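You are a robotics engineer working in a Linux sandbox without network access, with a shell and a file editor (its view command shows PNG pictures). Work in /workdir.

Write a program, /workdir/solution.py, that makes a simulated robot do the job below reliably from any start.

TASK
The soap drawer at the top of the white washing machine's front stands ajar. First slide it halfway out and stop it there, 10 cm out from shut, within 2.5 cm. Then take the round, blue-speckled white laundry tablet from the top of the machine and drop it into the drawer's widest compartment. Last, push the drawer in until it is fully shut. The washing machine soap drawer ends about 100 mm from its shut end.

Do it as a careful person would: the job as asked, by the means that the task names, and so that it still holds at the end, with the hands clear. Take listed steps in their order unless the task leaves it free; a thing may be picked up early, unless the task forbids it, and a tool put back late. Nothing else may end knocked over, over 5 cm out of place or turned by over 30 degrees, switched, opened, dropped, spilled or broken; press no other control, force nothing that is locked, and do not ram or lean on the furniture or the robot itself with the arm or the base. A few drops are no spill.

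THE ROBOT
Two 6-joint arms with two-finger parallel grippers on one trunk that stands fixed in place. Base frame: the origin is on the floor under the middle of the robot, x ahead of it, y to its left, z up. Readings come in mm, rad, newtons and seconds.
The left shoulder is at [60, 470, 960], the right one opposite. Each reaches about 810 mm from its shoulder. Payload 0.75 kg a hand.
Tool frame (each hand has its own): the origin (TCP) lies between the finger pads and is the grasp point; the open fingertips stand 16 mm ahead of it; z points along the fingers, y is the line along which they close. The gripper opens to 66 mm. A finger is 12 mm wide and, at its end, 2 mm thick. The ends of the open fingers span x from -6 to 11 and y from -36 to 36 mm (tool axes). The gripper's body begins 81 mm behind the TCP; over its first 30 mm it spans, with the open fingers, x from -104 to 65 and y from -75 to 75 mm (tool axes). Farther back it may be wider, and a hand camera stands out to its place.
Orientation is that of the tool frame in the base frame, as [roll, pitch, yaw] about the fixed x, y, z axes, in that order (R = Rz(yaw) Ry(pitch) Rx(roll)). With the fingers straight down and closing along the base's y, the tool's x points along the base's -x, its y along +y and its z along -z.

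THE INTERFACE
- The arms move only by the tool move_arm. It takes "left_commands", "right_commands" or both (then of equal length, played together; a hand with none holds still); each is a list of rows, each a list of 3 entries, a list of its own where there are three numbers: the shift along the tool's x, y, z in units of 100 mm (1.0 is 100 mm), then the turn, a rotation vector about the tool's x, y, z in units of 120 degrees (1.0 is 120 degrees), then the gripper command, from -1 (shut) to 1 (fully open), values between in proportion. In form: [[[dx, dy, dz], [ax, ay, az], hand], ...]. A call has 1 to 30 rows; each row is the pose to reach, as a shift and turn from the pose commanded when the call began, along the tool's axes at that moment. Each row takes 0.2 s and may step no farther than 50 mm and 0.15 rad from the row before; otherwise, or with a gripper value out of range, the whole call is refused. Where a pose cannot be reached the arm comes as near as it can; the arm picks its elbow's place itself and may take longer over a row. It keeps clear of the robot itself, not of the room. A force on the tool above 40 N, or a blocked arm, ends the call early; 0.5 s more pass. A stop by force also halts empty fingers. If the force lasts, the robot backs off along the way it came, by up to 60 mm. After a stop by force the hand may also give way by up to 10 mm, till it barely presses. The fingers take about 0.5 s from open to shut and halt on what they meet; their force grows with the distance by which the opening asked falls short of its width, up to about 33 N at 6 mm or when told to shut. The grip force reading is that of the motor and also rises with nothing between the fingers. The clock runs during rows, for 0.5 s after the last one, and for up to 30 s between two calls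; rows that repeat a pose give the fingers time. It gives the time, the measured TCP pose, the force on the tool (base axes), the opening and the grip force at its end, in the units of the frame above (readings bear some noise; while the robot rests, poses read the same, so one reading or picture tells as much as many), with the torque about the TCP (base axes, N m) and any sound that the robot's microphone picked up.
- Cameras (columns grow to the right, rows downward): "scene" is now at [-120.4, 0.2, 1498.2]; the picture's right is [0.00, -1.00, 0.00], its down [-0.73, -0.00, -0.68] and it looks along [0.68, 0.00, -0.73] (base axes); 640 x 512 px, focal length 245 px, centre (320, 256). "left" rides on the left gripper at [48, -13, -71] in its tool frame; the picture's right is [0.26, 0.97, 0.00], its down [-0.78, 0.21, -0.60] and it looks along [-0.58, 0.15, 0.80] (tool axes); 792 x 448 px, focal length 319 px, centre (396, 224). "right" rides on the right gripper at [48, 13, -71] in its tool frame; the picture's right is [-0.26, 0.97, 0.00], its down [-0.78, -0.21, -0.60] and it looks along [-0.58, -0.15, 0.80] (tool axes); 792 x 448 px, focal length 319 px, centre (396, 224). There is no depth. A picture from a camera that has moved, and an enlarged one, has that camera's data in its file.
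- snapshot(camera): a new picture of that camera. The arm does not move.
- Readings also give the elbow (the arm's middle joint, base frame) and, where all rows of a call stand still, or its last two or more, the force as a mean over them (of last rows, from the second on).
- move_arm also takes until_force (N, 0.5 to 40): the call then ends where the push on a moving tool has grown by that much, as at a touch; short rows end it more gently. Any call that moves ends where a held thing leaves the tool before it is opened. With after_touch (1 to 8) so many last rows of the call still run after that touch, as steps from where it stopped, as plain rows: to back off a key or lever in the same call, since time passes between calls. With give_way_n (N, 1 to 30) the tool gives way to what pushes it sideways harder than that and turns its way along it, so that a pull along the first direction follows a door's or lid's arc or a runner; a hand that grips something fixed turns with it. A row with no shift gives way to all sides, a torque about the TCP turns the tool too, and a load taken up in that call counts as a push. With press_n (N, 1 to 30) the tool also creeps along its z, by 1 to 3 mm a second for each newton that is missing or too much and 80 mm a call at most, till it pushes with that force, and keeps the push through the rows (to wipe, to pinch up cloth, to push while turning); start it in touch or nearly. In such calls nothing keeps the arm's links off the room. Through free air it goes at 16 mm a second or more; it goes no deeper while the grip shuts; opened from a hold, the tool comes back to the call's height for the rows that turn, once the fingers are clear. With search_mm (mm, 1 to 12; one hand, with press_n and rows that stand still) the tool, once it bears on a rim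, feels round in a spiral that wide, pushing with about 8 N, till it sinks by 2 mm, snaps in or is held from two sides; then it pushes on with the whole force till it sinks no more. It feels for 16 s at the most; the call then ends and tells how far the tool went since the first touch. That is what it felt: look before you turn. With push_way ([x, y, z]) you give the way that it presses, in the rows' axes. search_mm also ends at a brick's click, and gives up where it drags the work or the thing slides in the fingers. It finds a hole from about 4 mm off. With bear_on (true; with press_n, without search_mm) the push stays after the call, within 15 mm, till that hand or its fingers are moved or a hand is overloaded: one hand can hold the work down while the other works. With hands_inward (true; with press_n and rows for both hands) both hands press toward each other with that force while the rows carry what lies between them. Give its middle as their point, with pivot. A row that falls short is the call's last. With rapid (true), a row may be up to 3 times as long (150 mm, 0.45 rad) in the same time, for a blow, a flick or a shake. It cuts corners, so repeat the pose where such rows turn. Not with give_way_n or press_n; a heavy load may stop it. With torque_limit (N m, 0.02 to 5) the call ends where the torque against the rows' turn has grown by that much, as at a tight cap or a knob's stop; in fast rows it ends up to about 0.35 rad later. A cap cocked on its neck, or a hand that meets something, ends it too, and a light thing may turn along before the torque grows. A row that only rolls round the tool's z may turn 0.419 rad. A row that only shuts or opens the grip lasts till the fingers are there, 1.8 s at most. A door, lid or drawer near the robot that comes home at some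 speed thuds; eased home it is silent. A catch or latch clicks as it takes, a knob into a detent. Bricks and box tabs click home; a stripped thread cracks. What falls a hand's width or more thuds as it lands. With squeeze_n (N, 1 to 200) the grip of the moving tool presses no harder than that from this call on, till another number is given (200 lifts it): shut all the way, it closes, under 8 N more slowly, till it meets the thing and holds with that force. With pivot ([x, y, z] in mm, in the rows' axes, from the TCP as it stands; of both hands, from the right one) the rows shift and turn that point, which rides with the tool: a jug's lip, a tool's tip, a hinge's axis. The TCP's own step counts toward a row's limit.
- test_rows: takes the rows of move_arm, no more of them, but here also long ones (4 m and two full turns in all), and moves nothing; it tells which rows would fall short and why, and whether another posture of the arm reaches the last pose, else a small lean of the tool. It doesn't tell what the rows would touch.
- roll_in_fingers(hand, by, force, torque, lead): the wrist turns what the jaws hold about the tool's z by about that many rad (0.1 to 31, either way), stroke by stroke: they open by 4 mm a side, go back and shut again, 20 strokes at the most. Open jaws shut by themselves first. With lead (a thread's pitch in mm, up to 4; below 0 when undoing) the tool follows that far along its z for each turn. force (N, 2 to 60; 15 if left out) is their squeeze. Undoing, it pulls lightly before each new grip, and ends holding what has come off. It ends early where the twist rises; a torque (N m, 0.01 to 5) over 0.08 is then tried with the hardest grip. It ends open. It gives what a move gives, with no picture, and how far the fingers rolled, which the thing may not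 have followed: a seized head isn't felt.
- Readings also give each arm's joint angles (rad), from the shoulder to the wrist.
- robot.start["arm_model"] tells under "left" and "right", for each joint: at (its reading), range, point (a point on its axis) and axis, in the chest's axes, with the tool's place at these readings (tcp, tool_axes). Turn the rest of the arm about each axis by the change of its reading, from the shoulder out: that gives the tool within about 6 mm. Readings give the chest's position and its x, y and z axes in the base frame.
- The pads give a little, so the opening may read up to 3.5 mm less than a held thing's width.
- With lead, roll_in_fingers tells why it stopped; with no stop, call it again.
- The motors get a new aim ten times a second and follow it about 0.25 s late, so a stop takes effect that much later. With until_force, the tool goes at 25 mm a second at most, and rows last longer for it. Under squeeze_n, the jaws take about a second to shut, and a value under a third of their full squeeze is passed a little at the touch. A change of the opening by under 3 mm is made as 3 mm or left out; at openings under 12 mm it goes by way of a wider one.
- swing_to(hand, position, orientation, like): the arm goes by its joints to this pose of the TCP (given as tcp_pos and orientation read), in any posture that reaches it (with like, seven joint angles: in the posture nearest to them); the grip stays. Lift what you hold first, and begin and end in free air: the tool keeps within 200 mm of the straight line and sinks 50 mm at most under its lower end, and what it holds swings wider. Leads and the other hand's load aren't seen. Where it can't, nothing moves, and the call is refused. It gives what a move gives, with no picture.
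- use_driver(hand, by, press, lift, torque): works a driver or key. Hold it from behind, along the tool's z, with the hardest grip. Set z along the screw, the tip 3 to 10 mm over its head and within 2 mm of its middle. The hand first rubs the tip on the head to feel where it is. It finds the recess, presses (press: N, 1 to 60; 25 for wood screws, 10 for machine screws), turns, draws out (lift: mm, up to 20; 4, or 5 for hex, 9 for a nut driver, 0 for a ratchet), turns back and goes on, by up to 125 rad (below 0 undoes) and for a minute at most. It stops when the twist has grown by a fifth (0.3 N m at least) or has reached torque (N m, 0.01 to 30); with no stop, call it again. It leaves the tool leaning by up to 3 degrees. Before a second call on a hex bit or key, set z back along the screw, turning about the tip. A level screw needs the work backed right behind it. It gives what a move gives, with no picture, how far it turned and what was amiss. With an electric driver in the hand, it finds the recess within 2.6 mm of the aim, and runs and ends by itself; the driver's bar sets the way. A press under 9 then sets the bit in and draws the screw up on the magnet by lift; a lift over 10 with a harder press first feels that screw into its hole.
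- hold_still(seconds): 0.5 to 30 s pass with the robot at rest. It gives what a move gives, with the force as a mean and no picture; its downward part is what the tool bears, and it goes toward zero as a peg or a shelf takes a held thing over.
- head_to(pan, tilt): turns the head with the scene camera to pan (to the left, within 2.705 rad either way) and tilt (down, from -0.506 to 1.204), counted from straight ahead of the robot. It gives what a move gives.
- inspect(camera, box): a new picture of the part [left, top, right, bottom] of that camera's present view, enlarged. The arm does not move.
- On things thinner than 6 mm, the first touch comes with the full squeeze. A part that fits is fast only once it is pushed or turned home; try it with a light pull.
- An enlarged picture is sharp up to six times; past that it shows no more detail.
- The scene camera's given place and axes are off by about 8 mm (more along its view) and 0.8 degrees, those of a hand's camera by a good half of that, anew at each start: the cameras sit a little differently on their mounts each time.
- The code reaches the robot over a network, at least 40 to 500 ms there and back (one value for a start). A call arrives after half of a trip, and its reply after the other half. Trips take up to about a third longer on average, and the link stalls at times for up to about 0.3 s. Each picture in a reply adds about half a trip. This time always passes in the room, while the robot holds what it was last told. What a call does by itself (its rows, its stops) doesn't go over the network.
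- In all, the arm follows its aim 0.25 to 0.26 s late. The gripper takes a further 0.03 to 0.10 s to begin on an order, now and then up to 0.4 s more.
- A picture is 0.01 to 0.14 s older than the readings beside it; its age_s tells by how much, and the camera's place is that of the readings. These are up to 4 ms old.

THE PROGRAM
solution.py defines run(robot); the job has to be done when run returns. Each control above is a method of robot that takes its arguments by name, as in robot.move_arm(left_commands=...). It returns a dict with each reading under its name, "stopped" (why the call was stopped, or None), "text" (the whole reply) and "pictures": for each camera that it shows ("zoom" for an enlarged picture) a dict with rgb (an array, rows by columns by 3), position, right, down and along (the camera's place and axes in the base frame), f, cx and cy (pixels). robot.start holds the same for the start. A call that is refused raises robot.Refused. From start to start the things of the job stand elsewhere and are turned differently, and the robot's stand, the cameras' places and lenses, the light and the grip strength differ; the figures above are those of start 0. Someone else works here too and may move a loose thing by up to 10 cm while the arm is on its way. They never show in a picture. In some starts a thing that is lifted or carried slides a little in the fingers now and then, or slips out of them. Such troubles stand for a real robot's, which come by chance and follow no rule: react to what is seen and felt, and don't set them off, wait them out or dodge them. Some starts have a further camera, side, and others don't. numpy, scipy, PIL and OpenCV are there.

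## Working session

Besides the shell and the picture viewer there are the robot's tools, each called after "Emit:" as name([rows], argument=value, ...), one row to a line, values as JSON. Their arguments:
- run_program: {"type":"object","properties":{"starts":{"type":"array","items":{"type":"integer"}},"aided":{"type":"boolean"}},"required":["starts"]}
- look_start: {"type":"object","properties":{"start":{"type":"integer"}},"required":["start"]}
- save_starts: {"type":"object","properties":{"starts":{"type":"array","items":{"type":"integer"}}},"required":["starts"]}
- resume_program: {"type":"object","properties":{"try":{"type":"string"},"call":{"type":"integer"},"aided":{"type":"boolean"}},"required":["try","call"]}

Start 0 reads:
clock: 0.0
left_tcp_pos: [270.0, 105.3, 1062.7]
left_orientation: [3.131, -0.007, 3.14]
left_ft_force: [-1.1, 0.0, -0.5]
left_ft_torque: [-0.03, 0.01, -0.01]
left_grip_width: 66.1
left_finger_force: 0.1
left_joint angles: [1.047, 0.222, 0.0, 1.272, 0.002, 1.66, 1.045]
left_elbow: [122.0, 362.2, 1239.8]
right_tcp_pos: [323.4, -143.3, 1020.1]
right_orientation: [-3.136, -0.009, -3.14]
right_ft_force: [0.1, -0.1, 0.6]
right_ft_torque: [-0.05, 0.01, 0.04]
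right_grip_width: 66.1
right_finger_force: 0.0
right_joint angles: [0.89, 0.215, 0.0, 1.424, 0.003, 1.511, 0.888]
right_elbow: [137.1, -375.0, 1240.1]
chest position: [0.0, -0.1, 960.0]
chest axes: [[1.0, 0.0, 0.0], [0.0, 1.0, 0.0], [0.0, 0.0, 1.0]]
head pan, tilt: [0.002, 0.824]
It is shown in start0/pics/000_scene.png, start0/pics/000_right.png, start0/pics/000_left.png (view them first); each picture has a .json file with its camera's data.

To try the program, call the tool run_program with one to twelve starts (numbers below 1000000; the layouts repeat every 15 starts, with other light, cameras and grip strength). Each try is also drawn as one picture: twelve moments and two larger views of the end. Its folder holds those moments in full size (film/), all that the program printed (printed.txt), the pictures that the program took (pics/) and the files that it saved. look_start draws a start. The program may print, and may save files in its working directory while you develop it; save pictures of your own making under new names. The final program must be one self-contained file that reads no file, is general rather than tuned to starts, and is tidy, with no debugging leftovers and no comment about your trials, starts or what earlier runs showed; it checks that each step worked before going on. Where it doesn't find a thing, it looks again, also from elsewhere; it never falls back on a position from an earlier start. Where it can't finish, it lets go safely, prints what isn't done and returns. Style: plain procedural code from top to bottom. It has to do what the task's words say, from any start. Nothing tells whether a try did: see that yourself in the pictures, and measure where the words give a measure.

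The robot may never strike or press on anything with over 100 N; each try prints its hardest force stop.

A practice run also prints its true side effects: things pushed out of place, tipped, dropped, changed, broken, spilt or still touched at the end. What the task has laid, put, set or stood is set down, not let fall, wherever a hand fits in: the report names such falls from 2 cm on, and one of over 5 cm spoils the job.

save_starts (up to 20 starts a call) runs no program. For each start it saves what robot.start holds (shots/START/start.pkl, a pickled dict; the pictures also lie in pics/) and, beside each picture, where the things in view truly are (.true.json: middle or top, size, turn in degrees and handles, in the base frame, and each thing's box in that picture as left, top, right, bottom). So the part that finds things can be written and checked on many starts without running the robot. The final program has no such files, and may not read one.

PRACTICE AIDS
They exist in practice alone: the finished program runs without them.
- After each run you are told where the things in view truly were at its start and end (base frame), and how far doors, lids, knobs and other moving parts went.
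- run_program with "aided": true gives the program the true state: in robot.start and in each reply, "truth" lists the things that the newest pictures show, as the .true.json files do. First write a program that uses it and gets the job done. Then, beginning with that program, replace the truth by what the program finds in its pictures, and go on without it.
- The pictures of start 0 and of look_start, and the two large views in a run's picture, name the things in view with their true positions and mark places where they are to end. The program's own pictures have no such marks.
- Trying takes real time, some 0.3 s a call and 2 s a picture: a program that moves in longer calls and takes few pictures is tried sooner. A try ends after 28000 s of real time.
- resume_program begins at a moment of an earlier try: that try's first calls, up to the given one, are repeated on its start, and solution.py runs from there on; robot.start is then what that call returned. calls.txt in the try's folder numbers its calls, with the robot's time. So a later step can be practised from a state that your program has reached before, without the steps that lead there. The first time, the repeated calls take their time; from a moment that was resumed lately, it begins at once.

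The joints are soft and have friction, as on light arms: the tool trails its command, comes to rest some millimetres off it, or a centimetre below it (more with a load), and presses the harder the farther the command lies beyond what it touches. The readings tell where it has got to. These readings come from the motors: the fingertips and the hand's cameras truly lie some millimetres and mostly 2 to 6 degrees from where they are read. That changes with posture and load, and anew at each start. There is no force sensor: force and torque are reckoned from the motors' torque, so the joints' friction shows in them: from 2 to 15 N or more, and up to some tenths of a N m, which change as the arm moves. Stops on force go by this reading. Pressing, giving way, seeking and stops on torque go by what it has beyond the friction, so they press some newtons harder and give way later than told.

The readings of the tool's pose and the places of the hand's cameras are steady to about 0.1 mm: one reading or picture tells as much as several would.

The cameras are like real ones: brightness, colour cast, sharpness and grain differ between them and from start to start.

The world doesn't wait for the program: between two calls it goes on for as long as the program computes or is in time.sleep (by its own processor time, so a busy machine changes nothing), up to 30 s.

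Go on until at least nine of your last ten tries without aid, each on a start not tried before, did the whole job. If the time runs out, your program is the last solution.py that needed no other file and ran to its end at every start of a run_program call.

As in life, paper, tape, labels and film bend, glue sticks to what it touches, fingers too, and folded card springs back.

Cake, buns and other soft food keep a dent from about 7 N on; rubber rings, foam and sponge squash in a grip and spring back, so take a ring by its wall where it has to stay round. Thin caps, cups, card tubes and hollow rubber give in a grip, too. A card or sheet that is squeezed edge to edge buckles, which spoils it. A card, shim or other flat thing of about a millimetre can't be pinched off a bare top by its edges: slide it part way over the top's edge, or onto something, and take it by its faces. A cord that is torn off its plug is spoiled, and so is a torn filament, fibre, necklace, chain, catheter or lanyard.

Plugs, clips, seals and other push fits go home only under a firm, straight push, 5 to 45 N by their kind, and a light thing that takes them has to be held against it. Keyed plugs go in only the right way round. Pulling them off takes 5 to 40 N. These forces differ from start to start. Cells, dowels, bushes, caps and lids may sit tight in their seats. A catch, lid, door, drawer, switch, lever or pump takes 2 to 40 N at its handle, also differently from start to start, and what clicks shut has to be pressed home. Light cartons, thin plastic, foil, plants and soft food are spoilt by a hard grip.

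```bash
cd /workdir; ls -laR . | head -50; cat start0/pics/*.json
```

```text
.:
total 16
drwxr-xr-x  4 agent agent 4096 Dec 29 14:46 .
drwxr-xr-x 22 root  root  4096 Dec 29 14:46 ..
drwxr-xr-x  2 agent agent 4096 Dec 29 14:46 pics
drwxr-xr-x  3 agent agent 4096 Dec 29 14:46 start0

./pics:
total 8
drwxr-xr-x 2 agent agent 4096 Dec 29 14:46 .
drwxr-xr-x 4 agent agent 4096 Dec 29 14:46 ..

./start0:
total 12
drwxr-xr-x 3 agent agent 4096 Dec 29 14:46 .
drwxr-xr-x 4 agent agent 4096 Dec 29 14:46 ..
drwxr-xr-x 2 agent agent 4096 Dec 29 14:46 pics

./start0/pics:
total 1452
drwxr-xr-x 2 agent agent   4096 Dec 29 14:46 .
drwxr-xr-x 3 agent agent   4096 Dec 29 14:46 ..
-rw-r--r-- 1 agent agent    194 Jan  1  1970 000_left.json
-rw-r--r-- 1 agent agent 530453 Jan  1  1970 000_left.png
-rw-r--r-- 1 agent agent    198 Jan  1  1970 000_right.json
-rw-r--r-- 1 agent agent 474917 Jan  1  1970 000_right.png
-rw-r--r-- 1 agent agent    192 Jan  1  1970 000_scene.json
-rw-r--r-- 1 agent agent 455773 Jan  1  1970 000_scene.png
{"position": [221.2, 91.7, 1134.6], "right": [-0.2546, 0.967, 0.0107], "down": [0.7797, 0.1988, 0.5939], "along": [0.5721, 0.1595, -0.8045], "f": 319.2, "cx": 396.0, "cy": 224.0, "age_s": 0.049}{"position": [276.1, -129.6, 1089.7], "right": [0.2547, 0.9669, -0.007], "down": [0.7806, -0.2013, 0.5916], "along": [0.5707, -0.1562, -0.8062], "f": 319.2, "cx": 396.0, "cy": 224.0, "age_s": 0.044}{"position": [-120.4, 0.2, 1498.2], "right": [0.0022, -1.0, 0.0], "down": [-0.7339, -0.0016, -0.6793], "along": [0.6793, 0.0015, -0.7339], "f": 244.8, "cx": 320.0, "cy": 256.0, "age_s": 0.031}
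```

View /workdir/start0/pics/000_scene.png

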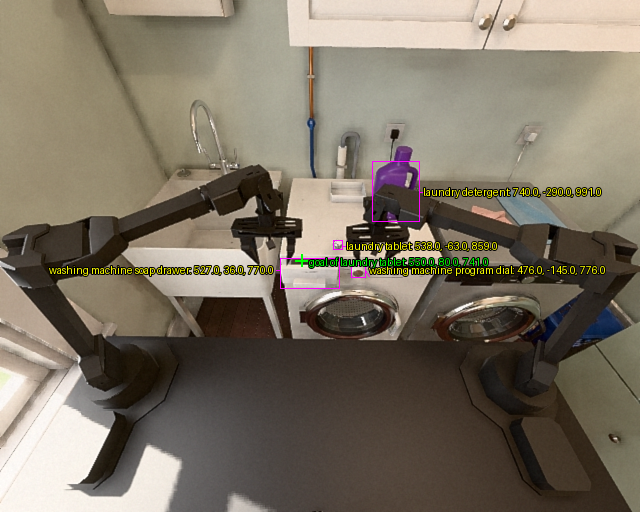

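View /workdir/start0/pics/000_right.png

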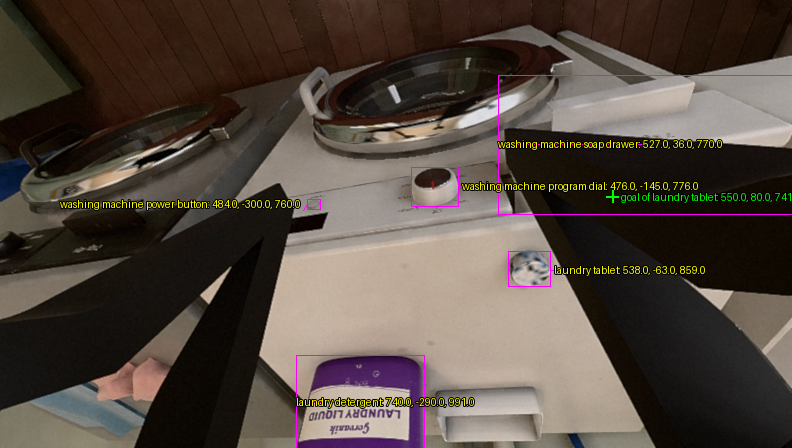

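View /workdir/start0/pics/000_left.png

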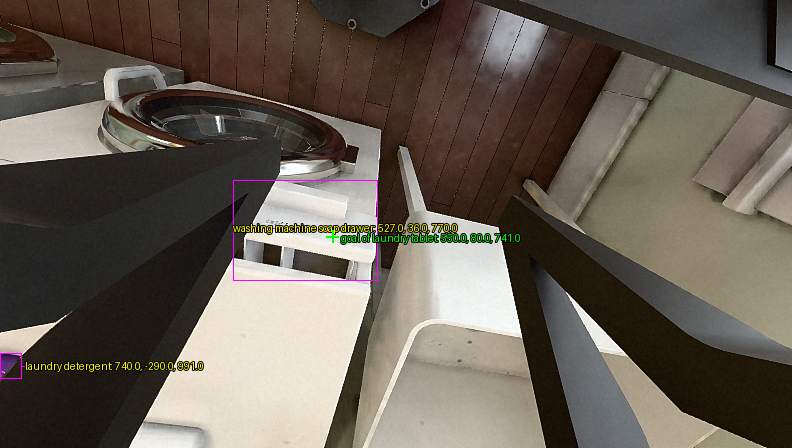

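Emit:
save_starts(starts=[0,1,2,3,4,5,6,7,8,9,10,11,12,13,14])

```text
shots/0: start.pkl, pics/000_scene.true.json, pics/000_right.true.json, pics/000_left.true.json
shots/1: start.pkl, pics/000_scene.true.json, pics/000_right.true.json, pics/000_left.true.json, pics/000_side.true.json
shots/2: start.pkl, pics/000_scene.true.json, pics/000_right.true.json, pics/000_left.true.json, pics/000_side.true.json
shots/3: start.pkl, pics/000_scene.true.json, pics/000_right.true.json, pics/000_left.true.json, pics/000_side.true.json
shots/4: start.pkl, pics/000_scene.true.json, pics/000_right.true.json, pics/000_left.true.json, pics/000_side.true.json
shots/5: start.pkl, pics/000_scene.true.json, pics/000_right.true.json, pics/000_left.true.json, pics/000_side.true.json
shots/6: start.pkl, pics/000_scene.true.json, pics/000_right.true.json, pics/000_left.true.json, pics/000_side.true.json
shots/7: start.pkl, pics/000_scene.true.json, pics/000_right.true.json, pics/000_left.true.json, pics/000_side.true.json
shots/8: start.pkl, pics/000_scene.true.json, pics/000_right.true.json, pics/000_left.true.json, pics/000_side.true.json
shots/9: start.pkl, pics/000_scene.true.json, pics/000_right.true.json, pics/000_left.true.json, pics/000_side.true.json
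shots/10: start.pkl, pics/000_scene.true.json, pics/000_right.true.json, pics/000_left.true.json, pics/000_side.true.json
shots/11: start.pkl, pics/000_scene.true.json, pics/000_right.true.json, pics/000_left.true.json, pics/000_side.true.json
shots/12: start.pkl, pics/000_scene.true.json, pics/000_right.true.json, pics/000_left.true.json, pics/000_side.true.json
shots/13: start.pkl, pics/000_scene.true.json, pics/000_right.true.json, pics/000_left.true.json, pics/000_side.true.json
shots/14: start.pkl, pics/000_scene.true.json, pics/000_right.true.json, pics/000_left.true.json, pics/000_side.true.json
```

```bash
cd /workdir; nproc; free -g; python3 -c "import cv2, scipy, numpy; print(cv2.__version__, scipy.__version__, numpy.__version__)"; python3 --version; pip list 2>/dev/null | head -60
```

```text
2
               total        used        free      shared  buff/cache   available
Mem:               3           0           3           0           0           3
Swap:              0           0           0
4.12.0 1.16.1 2.3.5
Python 3.13.15
```

```bash
cd /workdir; ls shots/1 shots/1/pics; cat shots/0/pics/000_scene.true.json; echo; cat shots/1/pics/000_side.true.json; echo; python3 -c "
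import pickle
s=pickle.load(open('shots/1/start.pkl','rb'))
for k,v in s.items():
    if k=='pictures':
        for c,p in v.items(): print(c,{a:(b if a!='rgb' else b.shape) for a,b in p.items()})
    else: print(k,repr(v))
"
```

```text
shots/1:
pics
start.pkl

shots/1/pics:
000_left.json
000_left.png
000_left.true.json
000_right.json
000_right.png
000_right.true.json
000_scene.json
000_scene.png
000_scene.true.json
000_side.json
000_side.png
000_side.true.json
{"time_s": 0.0, "things": [{"name": "washing machine soap drawer", "centre": [527.0, 36.0, 770.0], "handles": [[422.0, 40.0, 751.0]], "moves": "slides", "axis": [-1.0, 0.0, 0.0], "now": 40.0, "shut_open": [0.0, 200.0], "box": [280, 258, 339, 288]}, {"name": "laundry tablet", "centre": [538.0, -63.0, 859.0], "size": [36.0, 36.0, 18.0], "yaw": -79.0, "tilt": 0, "foot_top_z": [850.0, 868.0], "box": [333, 240, 342, 249]}, {"name": "washing machine soap drawer inside", "top": [550.0, 80.0, 741.0], "size": [80.0, 150.0], "yaw": -90.0}, {"name": "washing machine program dial", "centre": [476.0, -145.0, 776.0], "handles": [[474.0, -145.0, 776.0]], "moves": "turns", "axis": [1.0, 0.0, 0.0], "pivot": [486.0, -145.0, 776.0], "now": 0.0, "shut_open": [0.0, 315.0], "box": [351, 265, 365, 277]}, {"name": "washing machine power button", "centre": [484.0, -300.0, 760.0], "handles": [[482.0, -300.0, 760.0]], "moves": "slides", "axis": [1.0, 0.0, 0.0], "now": -0.0, "shut_open": [0.0, 2.0]}, {"name": "laundry detergent", "centre": [740.0, -290.0, 991.0], "size": [165.0, 92.0, 283.0], "yaw": -90.0, "tilt": 0, "foot_top_z": [850.0, 1133.0], "handles": [[740.0, -357.0, 1013.0]], "box": [372, 161, 419, 221]}]}
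{"time_s": 0.0, "things": [{"name": "washing machine soap drawer", "centre": [477.0, 36.0, 770.0], "handles": [[372.0, 40.0, 751.0]], "moves": "slides", "axis": [-1.0, 0.0, 0.0], "now": 40.0, "shut_open": [0.0, 200.0], "box": [383, 282, 524, 362]}, {"name": "laundry tablet", "centre": [540.0, -248.0, 859.0], "size": [36.0, 36.0, 18.0], "yaw": 79.0, "tilt": 0, "foot_top_z": [850.0, 868.0], "box": [277, 480, 308, 511]}, {"name": "washing machine soap drawer inside", "top": [500.0, 80.0, 741.0], "size": [80.0, 150.0], "yaw": -90.0}, {"name": "washing machine program dial", "centre": [426.0, -145.0, 776.0], "handles": [[424.0, -145.0, 776.0]], "moves": "turns", "axis": [1.0, 0.0, 0.0], "pivot": [436.0, -145.0, 776.0], "now": 0.0, "shut_open": [0.0, 315.0], "box": [321, 372, 356, 394]}, {"name": "washing machine power button", "centre": [434.0, -300.0, 760.0], "handles": [[432.0, -300.0, 760.0]], "moves": "slides", "axis": [1.0, 0.0, 0.0], "now": -0.0, "shut_open": [0.0, 2.0]}]}
stopped None
text 'clock: 0.0\nleft_tcp_pos: [273.7, 96.6, 1087.0]\nleft_orientation: [3.131, -0.007, 3.14]\nleft_ft_force: [-0.3, -0.1, 0.1]\nleft_ft_torque: [0.02, 0.02, 0.02]\nleft_grip_width: 66.0\nleft_finger_force: 0.0\nleft_joint angles: [1.051, 0.271, 0.0, 1.121, 0.002, 1.763, 1.049]\nleft_elbow: [127.9, 351.0, 1232.9]\nright_tcp_pos: [266.5, -114.0, 1087.9]\nright_orientation: [-3.135, -0.004, -3.14]\nright_ft_force: [0.5, -0.3, 0.8]\nright_ft_torque: [-0.03, 0.04, -0.03]\nright_grip_width: 66.0\nright_finger_force: 0.1\nright_joint angles: [1.045, 0.195, 0.0, 1.225, 0.0, 1.73, 1.044]\nright_elbow: [117.9, -368.9, 1243.1]\nchest position: [0.0, 0.1, 959.9]\nchest axes: [[1.0, 0.0, 0.0], [0.0, 1.0, 0.0], [0.0, 0.0, 1.0]]\nhead pan, tilt: [-0.072, 0.845]'
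clock 0.0
left_tcp_pos [273.7, 96.6, 1087.0]
left_orientation [3.131, -0.007, 3.14]
left_ft_force [-0.3, -0.1, 0.1]
left_ft_torque [0.02, 0.02, 0.02]
left_grip_width 66.0
left_finger_force 0.0
left_joint angles [1.051, 0.271, 0.0, 1.121, 0.002, 1.763, 1.049]
left_elbow [127.9, 351.0, 1232.9]
right_tcp_pos [266.5, -114.0, 1087.9]
right_orientation [-3.135, -0.004, -3.14]
right_ft_force [0.5, -0.3, 0.8]
right_ft_torque [-0.03, 0.04, -0.03]
right_grip_width 66.0
right_finger_force 0.1
right_joint angles [1.045, 0.195, 0.0, 1.225, 0.0, 1.73, 1.044]
right_elbow [117.9, -368.9, 1243.1]
chest position [0.0, 0.1, 959.9]
chest axes [[1.0, 0.0, 0.0], [0.0, 1.0, 0.0], [0.0, 0.0, 1.0]]
head pan, tilt [-0.072, 0.845]
scene {'position': array([-121.9,   -6.2, 1496.4]), 'right': array([-0.0723, -0.9974,  0.    ]), 'down': array([-0.7461,  0.0541, -0.6636]), 'along': array([ 0.6619, -0.048 , -0.7481]), 'f': 290.8, 'cx': 320.0, 'cy': 256.0, 'age_s': 0.032, 'rgb': (512, 640, 3)}
right {'position': array([ 218.4, -101.3, 1157.7]), 'right': array([ 0.2548,  0.967 , -0.0081]), 'down': array([ 0.7777, -0.1999,  0.596 ]), 'along': array([ 0.5747, -0.1581, -0.803 ]), 'f': 319.2, 'cx': 396.0, 'cy': 224.0, 'age_s': 0.051, 'rgb': (448, 792, 3)}
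left {'position': array([ 226.9,   83.8, 1158.7]), 'right': array([-0.255 ,  0.9668,  0.0116]), 'down': array([0.7798, 0.1986, 0.5937]), 'along': array([ 0.5718,  0.1605, -0.8046]), 'f': 319.2, 'cx': 396.0, 'cy': 224.0, 'age_s': 0.05, 'rgb': (448, 792, 3)}
side {'position': array([ 557.5, -137.8, 1704.2]), 'right': array([0.3936, 0.9193, 0.    ]), 'down': array([ 0.8848, -0.3789, -0.2712]), 'along': array([-0.2493,  0.1067, -0.9625]), 'f': 650.0, 'cx': 380.0, 'cy': 284.0, 'age_s': 0.041, 'rgb': (568, 760, 3)}
arm_model {'left': {'at': [1.05051, 0.27053, 0.0, 1.1205, 0.0014, 1.76313, 1.04877], 'range': [[-3.05433, 3.05433], [-1.81514, 1.22173], [0.0, 0.0], [0.03491, 3.10669], [-3.05433, 3.05433], [-1.8326, 2.19911], [-3.05433, 3.05433]], 'point': [[60.0, 470.0, -48.0], [60.0, 470.0, 0.0], [60.0, 470.0, 0.0], [128.4, 350.6, 273.2], [226.2, 179.9, 308.9], [275.1, 94.5, 326.8], [274.3, 95.6, 222.1]], 'axis': [[0.0, 0.0, -1.0], [0.8677, 0.4971, 0.0], [0.0, 0.0, 0.0], [0.8677, 0.4971, 0.0], [-0.4891, 0.8537, -0.1787], [0.8678, 0.4969, -0.0013], [0.0074, -0.0103, 0.9999]], 'slides': [False, False, False, False, False, False, False], 'tcp': [273.7, 96.6, 127.1], 'tool_axes': [[-1.0, 0.0012, 0.0066], [0.0012, 0.9999, 0.0103], [-0.0066, 0.0103, -0.9999]]}, 'right': {'at': [1.0458, 0.19513, 0.0, 1.2254, -0.0007, 1.72945, 1.04371], 'range': [[-3.05433, 3.05433], [-1.81514, 1.22173], [0.0, 0.0], [0.03491, 3.10669], [-3.05433, 3.05433], [-1.8326, 2.19911], [-3.05433, 3.05433]], 'point': [[60.0, -470.0, -48.1], [60.0, -470.0, 0.0], [60.0, -470.0, 0.0], [118.4, -369.1, 282.8], [217.5, -198.0, 312.7], [267.1, -112.4, 327.6], [266.7, -113.2, 222.9]], 'axis': [[0.0, 0.0, 1.0], [-0.8653, 0.5012, 0.0], [0.0, 0.0, 0.0], [-0.8653, 0.5012, 0.0], [0.4955, 0.8556, 0.1496], [-0.8653, 0.5013, -0.0007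], [-0.0036, -0.0076, -1.0]], 'slides': [False, False, False, False, False, False, False], 'tcp': [266.5, -113.9, 127.9], 'tool_axes': [[-1.0, -0.0012, 0.0028], [-0.0012, 1.0, -0.0076], [-0.0028, -0.0076, -1.0]]}}
```

```bash
cd /workdir; python3 -c "
import json,glob,pickle
for s in range(15):
    T={}
    for f in glob.glob(f'shots/{s}/pics/*.true.json'):
        for t in json.load(open(f))['things']: T[t['name']]=t
    st=pickle.load(open(f'shots/{s}/start.pkl','rb'))
    print('---',s,st['left_tcp_pos'],st['right_tcp_pos'],st['pictures']['scene']['f'],st['pictures']['left']['f'],st['pictures']['left']['rgb'].shape, st['head pan, tilt'])
    for n,t in T.items():
        print('  ',n,{k:v for k,v in t.items() if k not in('name','box','moves','pivot','shut_open')})
"
python3 -c "
from PIL import Image
for k in range(2):
    W=Image.new('RGB',(640*3,512*3))
    for i in range(9):
        s=k*9+i
        if s<15: W.paste(Image.open(f'/workdir/shots/{s}/pics/000_scene.png'),((i%3)*640,(i//3)*512))
    W.save(f'/workdir/pics/scenes{k}.png')
"
```

```text
--- 0 [270.0, 105.3, 1062.7] [323.4, -143.3, 1020.1] 244.8 319.2 (448, 792, 3) [0.002, 0.824]
   washing machine soap drawer {'centre': [527.0, 36.0, 770.0], 'handles': [[422.0, 40.0, 751.0]], 'axis': [-1.0, 0.0, 0.0], 'now': 40.0}
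   laundry tablet {'centre': [538.0, -63.0, 859.0], 'size': [36.0, 36.0, 18.0], 'yaw': -79.0, 'tilt': 0, 'foot_top_z': [850.0, 868.0]}
   washing machine soap drawer inside {'top': [550.0, 80.0, 741.0], 'size': [80.0, 150.0], 'yaw': -90.0}
   washing machine program dial {'centre': [476.0, -145.0, 776.0], 'handles': [[474.0, -145.0, 776.0]], 'axis': [1.0, 0.0, 0.0], 'now': 0.0}
   washing machine power button {'centre': [484.0, -300.0, 760.0], 'handles': [[482.0, -300.0, 760.0]], 'axis': [1.0, 0.0, 0.0], 'now': -0.0}
   laundry detergent {'centre': [740.0, -290.0, 991.0], 'size': [165.0, 92.0, 283.0], 'yaw': -90.0, 'tilt': 0, 'foot_top_z': [850.0, 1133.0], 'handles': [[740.0, -357.0, 1013.0]]}
--- 1 [273.7, 96.6, 1087.0] [266.5, -114.0, 1087.9] 290.8 319.2 (448, 792, 3) [-0.072, 0.845]
   washing machine soap drawer {'centre': [477.0, 36.0, 770.0], 'handles': [[372.0, 40.0, 751.0]], 'axis': [-1.0, 0.0, 0.0], 'now': 40.0}
   laundry tablet {'centre': [540.0, -248.0, 859.0], 'size': [36.0, 36.0, 18.0], 'yaw': 79.0, 'tilt': 0, 'foot_top_z': [850.0, 868.0]}
   washing machine soap drawer inside {'top': [500.0, 80.0, 741.0], 'size': [80.0, 150.0], 'yaw': -90.0}
   washing machine program dial {'centre': [426.0, -145.0, 776.0], 'handles': [[424.0, -145.0, 776.0]], 'axis': [1.0, 0.0, 0.0], 'now': 0.0}
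   washing machine power button {'centre': [434.0, -300.0, 760.0], 'handles': [[432.0, -300.0, 760.0]], 'axis': [1.0, 0.0, 0.0], 'now': -0.0}
--- 2 [264.5, 119.5, 1085.1] [277.6, -83.2, 1066.3] 250.8 319.2 (448, 792, 3) [0.22, 0.688]
   washing machine soap drawer {'centre': [477.0, 36.0, 770.0], 'handles': [[372.0, 40.0, 751.0]], 'axis': [-1.0, 0.0, 0.0], 'now': 40.0}
   laundry tablet {'centre': [480.0, -51.0, 859.0], 'size': [36.0, 36.0, 18.0], 'yaw': 52.0, 'tilt': 0, 'foot_top_z': [850.0, 868.0]}
   washing machine soap drawer inside {'top': [500.0, 80.0, 741.0], 'size': [80.0, 150.0], 'yaw': -90.0}
   washing machine program dial {'centre': [426.0, -145.0, 776.0], 'handles': [[424.0, -145.0, 776.0]], 'axis': [1.0, 0.0, 0.0], 'now': 0.0}
   washing machine power button {'centre': [434.0, -300.0, 760.0], 'handles': [[432.0, -300.0, 760.0]], 'axis': [1.0, 0.0, 0.0], 'now': -0.0}
--- 3 [328.0, 133.1, 1050.2] [335.7, -111.6, 1018.8] 260.7 319.2 (448, 792, 3) [0.185, 0.761]
   washing machine soap drawer {'centre': [477.0, 36.0, 770.0], 'handles': [[372.0, 40.0, 751.0]], 'axis': [-1.0, 0.0, 0.0], 'now': 40.0}
   laundry tablet {'centre': [538.0, -105.0, 859.0], 'size': [36.0, 36.0, 18.0], 'yaw': -160.0, 'tilt': 0, 'foot_top_z': [850.0, 868.0]}
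   washing machine soap drawer inside {'top': [500.0, 80.0, 741.0], 'size': [80.0, 150.0], 'yaw': -90.0}
   washing machine program dial {'centre': [426.0, -145.0, 776.0], 'handles': [[424.0, -145.0, 776.0]], 'axis': [1.0, 0.0, 0.0], 'now': 0.0}
   laundry detergent {'centre': [690.0, -290.0, 991.0], 'size': [165.0, 92.0, 283.0], 'yaw': -90.0, 'tilt': 0, 'foot_top_z': [850.0, 1133.0], 'handles': [[690.0, -357.0, 1013.0]]}
   washing machine start button {'centre': [434.0, -405.0, 760.0], 'handles': [[432.0, -405.0, 760.0]], 'axis': [1.0, 0.0, 0.0], 'now': -0.0}
   lid {'centre': [690.0, -290.0, 1116.0], 'size': [58.0, 58.0, 40.0], 'yaw': -90.0, 'tilt': 0, 'foot_top_z': [1096.0, 1136.0]}
--- 4 [333.8, 118.2, 1018.8] [307.7, -175.8, 1099.2] 290.7 319.2 (448, 792, 3) [0.042, 0.904]
   washing machine soap drawer {'centre': [477.0, 36.0, 770.0], 'handles': [[372.0, 40.0, 751.0]], 'axis': [-1.0, 0.0, 0.0], 'now': 40.0}
   laundry tablet {'centre': [560.0, -288.0, 859.0], 'size': [36.0, 36.0, 18.0], 'yaw': -94.0, 'tilt': 0, 'foot_top_z': [850.0, 868.0]}
   washing machine soap drawer inside {'top': [500.0, 80.0, 741.0], 'size': [80.0, 150.0], 'yaw': -90.0}
   washing machine program dial {'centre': [426.0, -145.0, 776.0], 'handles': [[424.0, -145.0, 776.0]], 'axis': [1.0, 0.0, 0.0], 'now': 0.0}
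   washing machine power button {'centre': [434.0, -300.0, 760.0], 'handles': [[432.0, -300.0, 760.0]], 'axis': [1.0, 0.0, 0.0], 'now': -0.0}
   lid {'centre': [690.0, -290.0, 1116.0], 'size': [58.0, 58.0, 40.0], 'yaw': -90.0, 'tilt': 0, 'foot_top_z': [1096.0, 1136.0]}
   laundry detergent {'centre': [690.0, -290.0, 991.0], 'size': [165.0, 92.0, 283.0], 'yaw': -90.0, 'tilt': 0, 'foot_top_z': [850.0, 1133.0], 'handles': [[690.0, -357.0, 1013.0]]}
   washing machine start button {'centre': [434.0, -405.0, 760.0], 'handles': [[432.0, -405.0, 760.0]], 'axis': [1.0, 0.0, 0.0], 'now': -0.0}
--- 5 [325.0, 142.1, 1041.0] [323.7, -143.4, 1019.5] 273.6 319.2 (448, 792, 3) [-0.157, 0.738]
   washing machine soap drawer {'centre': [527.0, -14.0, 770.0], 'handles': [[422.0, -10.0, 751.0]], 'axis': [-1.0, 0.0, 0.0], 'now': 40.0}
   laundry tablet {'centre': [593.0, -195.0, 859.0], 'size': [36.0, 36.0, 18.0], 'yaw': -117.0, 'tilt': 0, 'foot_top_z': [850.0, 868.0]}
   washing machine soap drawer inside {'top': [550.0, 30.0, 741.0], 'size': [80.0, 150.0], 'yaw': -90.0}
   washing machine program dial {'centre': [476.0, -195.0, 776.0], 'handles': [[474.0, -195.0, 776.0]], 'axis': [1.0, 0.0, 0.0], 'now': 0.0}
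--- 6 [322.4, 147.6, 1056.6] [333.3, -119.6, 1018.6] 313.2 319.2 (448, 792, 3) [0.021, 0.682]
   washing machine soap drawer {'centre': [527.0, 36.0, 770.0], 'handles': [[422.0, 40.0, 751.0]], 'axis': [-1.0, 0.0, 0.0], 'now': 40.0}
   laundry tablet {'centre': [578.0, -195.0, 859.0], 'size': [36.0, 36.0, 18.0], 'yaw': -115.0, 'tilt': 0, 'foot_top_z': [850.0, 868.0]}
   washing machine soap drawer inside {'top': [550.0, 80.0, 741.0], 'size': [80.0, 150.0], 'yaw': -90.0}
   washing machine program dial {'centre': [476.0, -145.0, 776.0], 'handles': [[474.0, -145.0, 776.0]], 'axis': [1.0, 0.0, 0.0], 'now': 0.0}
   washing machine power button {'centre': [484.0, -300.0, 760.0], 'handles': [[482.0, -300.0, 760.0]], 'axis': [1.0, 0.0, 0.0], 'now': -0.0}
   laundry detergent {'centre': [740.0, -290.0, 991.0], 'size': [165.0, 92.0, 283.0], 'yaw': -90.0, 'tilt': 0, 'foot_top_z': [850.0, 1133.0], 'handles': [[740.0, -357.0, 1013.0]]}
   lid {'centre': [740.0, -290.0, 1116.0], 'size': [58.0, 58.0, 40.0], 'yaw': -90.0, 'tilt': 0, 'foot_top_z': [1096.0, 1136.0]}
--- 7 [306.7, 177.5, 1089.6] [329.0, -130.9, 1018.7] 265.7 319.2 (448, 792, 3) [-0.291, 0.962]
   washing machine soap drawer {'centre': [427.0, 36.0, 770.0], 'handles': [[322.0, 40.0, 751.0]], 'axis': [-1.0, 0.0, 0.0], 'now': 40.0}
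   laundry tablet {'centre': [485.0, -58.0, 859.0], 'size': [36.0, 36.0, 18.0], 'yaw': 114.0, 'tilt': 0, 'foot_top_z': [850.0, 868.0]}
   washing machine soap drawer inside {'top': [450.0, 80.0, 741.0], 'size': [80.0, 150.0], 'yaw': -90.0}
   washing machine program dial {'centre': [376.0, -145.0, 776.0], 'handles': [[374.0, -145.0, 776.0]], 'axis': [1.0, 0.0, 0.0], 'now': 0.0}
   washing machine power button {'centre': [384.0, -300.0, 760.0], 'handles': [[382.0, -300.0, 760.0]], 'axis': [1.0, 0.0, 0.0], 'now': -0.0}
   laundry detergent {'centre': [640.0, -290.0, 991.0], 'size': [165.0, 92.0, 283.0], 'yaw': -90.0, 'tilt': 0, 'foot_top_z': [850.0, 1133.0], 'handles': [[640.0, -357.0, 1013.0]]}
   lid {'centre': [640.0, -290.0, 1116.0], 'size': [58.0, 58.0, 40.0], 'yaw': -90.0, 'tilt': 0, 'foot_top_z': [1096.0, 1136.0]}
   washing machine start button {'centre': [384.0, -405.0, 760.0], 'handles': [[382.0, -405.0, 760.0]], 'axis': [1.0, 0.0, 0.0], 'now': -0.0}
--- 8 [288.0, 37.9, 1051.4] [382.3, -345.1, 1045.6] 269.3 319.2 (448, 792, 3) [-0.131, 0.787]
   washing machine soap drawer {'centre': [427.0, -114.0, 770.0], 'handles': [[322.0, -110.0, 751.0]], 'axis': [-1.0, 0.0, 0.0], 'now': 40.0}
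   laundry tablet {'centre': [661.0, -180.0, 859.0], 'size': [36.0, 36.0, 18.0], 'yaw': 149.0, 'tilt': 0, 'foot_top_z': [850.0, 868.0]}
   washing machine soap drawer inside {'top': [450.0, -70.0, 741.0], 'size': [80.0, 150.0], 'yaw': -90.0}
   washing machine program dial {'centre': [376.0, -295.0, 776.0], 'handles': [[374.0, -295.0, 776.0]], 'axis': [1.0, 0.0, 0.0], 'now': 0.0}
   lid {'centre': [640.0, -440.0, 1116.0], 'size': [58.0, 58.0, 40.0], 'yaw': -90.0, 'tilt': 0, 'foot_top_z': [1096.0, 1136.0]}
   laundry detergent {'centre': [640.0, -440.0, 991.0], 'size': [165.0, 92.0, 283.0], 'yaw': -90.0, 'tilt': 0, 'foot_top_z': [850.0, 1133.0], 'handles': [[640.0, -507.0, 1013.0]]}
   washing machine power button {'centre': [384.0, -450.0, 760.0], 'handles': [[382.0, -450.0, 760.0]], 'axis': [1.0, 0.0, 0.0], 'now': -0.0}
   washing machine start button {'centre': [384.0, -555.0, 760.0], 'handles': [[382.0, -555.0, 760.0]], 'axis': [1.0, 0.0, 0.0], 'now': -0.0}
--- 9 [302.9, 184.3, 1097.9] [337.5, -105.4, 1017.8] 285.2 319.2 (448, 792, 3) [0.284, 0.787]
   washing machine soap drawer {'centre': [477.0, 36.0, 770.0], 'handles': [[372.0, 40.0, 751.0]], 'axis': [-1.0, 0.0, 0.0], 'now': 40.0}
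   laundry tablet {'centre': [606.0, 83.0, 859.0], 'size': [36.0, 36.0, 18.0], 'yaw': -83.0, 'tilt': 0, 'foot_top_z': [850.0, 868.0]}
   washing machine soap drawer inside {'top': [500.0, 80.0, 741.0], 'size': [80.0, 150.0], 'yaw': -90.0}
   washing machine program dial {'centre': [426.0, -145.0, 776.0], 'handles': [[424.0, -145.0, 776.0]], 'axis': [1.0, 0.0, 0.0], 'now': 0.0}
   washing machine power button {'centre': [434.0, -300.0, 760.0], 'handles': [[432.0, -300.0, 760.0]], 'axis': [1.0, 0.0, 0.0], 'now': -0.0}
   laundry detergent {'centre': [690.0, -290.0, 991.0], 'size': [165.0, 92.0, 283.0], 'yaw': -90.0, 'tilt': 0, 'foot_top_z': [850.0, 1133.0], 'handles': [[690.0, -357.0, 1013.0]]}
   washing machine start button {'centre': [434.0, -405.0, 760.0], 'handles': [[432.0, -405.0, 760.0]], 'axis': [1.0, 0.0, 0.0], 'now': -0.0}
   lid {'centre': [690.0, -290.0, 1116.0], 'size': [58.0, 58.0, 40.0], 'yaw': -90.0, 'tilt': 0, 'foot_top_z': [1096.0, 1136.0]}
--- 10 [337.8, 107.7, 1039.8] [263.6, -121.4, 1090.0] 295.2 319.2 (448, 792, 3) [-0.03, 1.021]
   washing machine soap drawer {'centre': [427.0, -14.0, 770.0], 'handles': [[322.0, -10.0, 751.0]], 'axis': [-1.0, 0.0, 0.0], 'now': 40.0}
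   laundry tablet {'centre': [568.0, -41.0, 859.0], 'size': [36.0, 36.0, 18.0], 'yaw': 63.0, 'tilt': 0, 'foot_top_z': [850.0, 868.0]}
   washing machine soap drawer inside {'top': [450.0, 30.0, 741.0], 'size': [80.0, 150.0], 'yaw': -90.0}
   washing machine program dial {'centre': [376.0, -195.0, 776.0], 'handles': [[374.0, -195.0, 776.0]], 'axis': [1.0, 0.0, 0.0], 'now': 0.0}
   washing machine power button {'centre': [384.0, -350.0, 760.0], 'handles': [[382.0, -350.0, 760.0]], 'axis': [1.0, 0.0, 0.0], 'now': -0.0}
   lid {'centre': [640.0, -340.0, 1116.0], 'size': [58.0, 58.0, 40.0], 'yaw': -90.0, 'tilt': 0, 'foot_top_z': [1096.0, 1136.0]}
--- 11 [330.5, 127.3, 1019.1] [315.9, -160.6, 1078.5] 244.9 319.2 (448, 792, 3) [-0.267, 1.096]
   washing machine soap drawer {'centre': [427.0, -14.0, 770.0], 'handles': [[322.0, -10.0, 751.0]], 'axis': [-1.0, 0.0, 0.0], 'now': 40.0}
   laundry tablet {'centre': [536.0, -67.0, 859.0], 'size': [36.0, 36.0, 18.0], 'yaw': 157.0, 'tilt': 0, 'foot_top_z': [850.0, 868.0]}
   washing machine soap drawer inside {'top': [450.0, 30.0, 741.0], 'size': [80.0, 150.0], 'yaw': -90.0}
   washing machine program dial {'centre': [376.0, -195.0, 776.0], 'handles': [[374.0, -195.0, 776.0]], 'axis': [1.0, 0.0, 0.0], 'now': 0.0}
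   washing machine power button {'centre': [384.0, -350.0, 760.0], 'handles': [[382.0, -350.0, 760.0]], 'axis': [1.0, 0.0, 0.0], 'now': -0.0}
   laundry detergent {'centre': [640.0, -340.0, 991.0], 'size': [165.0, 92.0, 283.0], 'yaw': -90.0, 'tilt': 0, 'foot_top_z': [850.0, 1133.0], 'handles': [[640.0, -407.0, 1013.0]]}
   washing machine start button {'centre': [384.0, -455.0, 760.0], 'handles': [[382.0, -455.0, 760.0]], 'axis': [1.0, 0.0, 0.0], 'now': -0.0}
--- 12 [306.6, 178.1, 1070.4] [282.6, -66.2, 1045.4] 284.4 319.2 (448, 792, 3) [0.257, 1.03]
   washing machine soap drawer {'centre': [427.0, 86.0, 770.0], 'handles': [[322.0, 90.0, 751.0]], 'axis': [-1.0, 0.0, 0.0], 'now': 40.0}
   laundry tablet {'centre': [413.0, -8.0, 859.0], 'size': [36.0, 36.0, 18.0], 'yaw': -94.0, 'tilt': 0, 'foot_top_z': [850.0, 868.0]}
   washing machine soap drawer inside {'top': [450.0, 130.0, 741.0], 'size': [80.0, 150.0], 'yaw': -90.0}
   washing machine program dial {'centre': [376.0, -95.0, 776.0], 'handles': [[374.0, -95.0, 776.0]], 'axis': [1.0, 0.0, 0.0], 'now': 0.0}
   washing machine power button {'centre': [384.0, -250.0, 760.0], 'handles': [[382.0, -250.0, 760.0]], 'axis': [1.0, 0.0, 0.0], 'now': -0.0}
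   lid {'centre': [640.0, -240.0, 1116.0], 'size': [58.0, 58.0, 40.0], 'yaw': -90.0, 'tilt': 0, 'foot_top_z': [1096.0, 1136.0]}
   laundry detergent {'centre': [640.0, -240.0, 991.0], 'size': [165.0, 92.0, 283.0], 'yaw': -90.0, 'tilt': 0, 'foot_top_z': [850.0, 1133.0], 'handles': [[640.0, -307.0, 1013.0]]}
   washing machine start button {'centre': [384.0, -355.0, 760.0], 'handles': [[382.0, -355.0, 760.0]], 'axis': [1.0, 0.0, 0.0], 'now': -0.0}
--- 13 [358.1, 300.1, 1058.9] [349.3, -57.2, 1017.2] 312.8 319.2 (448, 792, 3) [0.096, 0.822]
   washing machine soap drawer {'centre': [527.0, 86.0, 770.0], 'handles': [[422.0, 90.0, 751.0]], 'axis': [-1.0, 0.0, 0.0], 'now': 40.0}
   laundry tablet {'centre': [572.0, 180.0, 859.0], 'size': [36.0, 36.0, 18.0], 'yaw': -46.0, 'tilt': 0, 'foot_top_z': [850.0, 868.0]}
   washing machine soap drawer inside {'top': [550.0, 130.0, 741.0], 'size': [80.0, 150.0], 'yaw': -90.0}
   washing machine program dial {'centre': [476.0, -95.0, 776.0], 'handles': [[474.0, -95.0, 776.0]], 'axis': [1.0, 0.0, 0.0], 'now': 0.0}
   washing machine start button {'centre': [484.0, -355.0, 760.0], 'handles': [[482.0, -355.0, 760.0]], 'axis': [1.0, 0.0, 0.0], 'now': -0.0}
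   laundry detergent {'centre': [740.0, -240.0, 991.0], 'size': [165.0, 92.0, 283.0], 'yaw': -90.0, 'tilt': 0, 'foot_top_z': [850.0, 1133.0], 'handles': [[740.0, -307.0, 1013.0]]}
   lid {'centre': [740.0, -240.0, 1116.0], 'size': [58.0, 58.0, 40.0], 'yaw': -90.0, 'tilt': 0, 'foot_top_z': [1096.0, 1136.0]}
--- 14 [322.5, 145.2, 1049.1] [265.0, -118.2, 1077.2] 271.1 319.2 (448, 792, 3) [0.11, 0.841]
   washing machine soap drawer {'centre': [527.0, 36.0, 770.0], 'handles': [[422.0, 40.0, 751.0]], 'axis': [-1.0, 0.0, 0.0], 'now': 40.0}
   laundry tablet {'centre': [592.0, -113.0, 859.0], 'size': [36.0, 36.0, 18.0], 'yaw': -28.0, 'tilt': 0, 'foot_top_z': [850.0, 868.0]}
   washing machine soap drawer inside {'top': [550.0, 80.0, 741.0], 'size': [80.0, 150.0], 'yaw': -90.0}
   washing machine program dial {'centre': [476.0, -145.0, 776.0], 'handles': [[474.0, -145.0, 776.0]], 'axis': [1.0, 0.0, 0.0], 'now': 0.0}
   washing machine power button {'centre': [484.0, -300.0, 760.0], 'handles': [[482.0, -300.0, 760.0]], 'axis': [1.0, 0.0, 0.0], 'now': -0.0}
```

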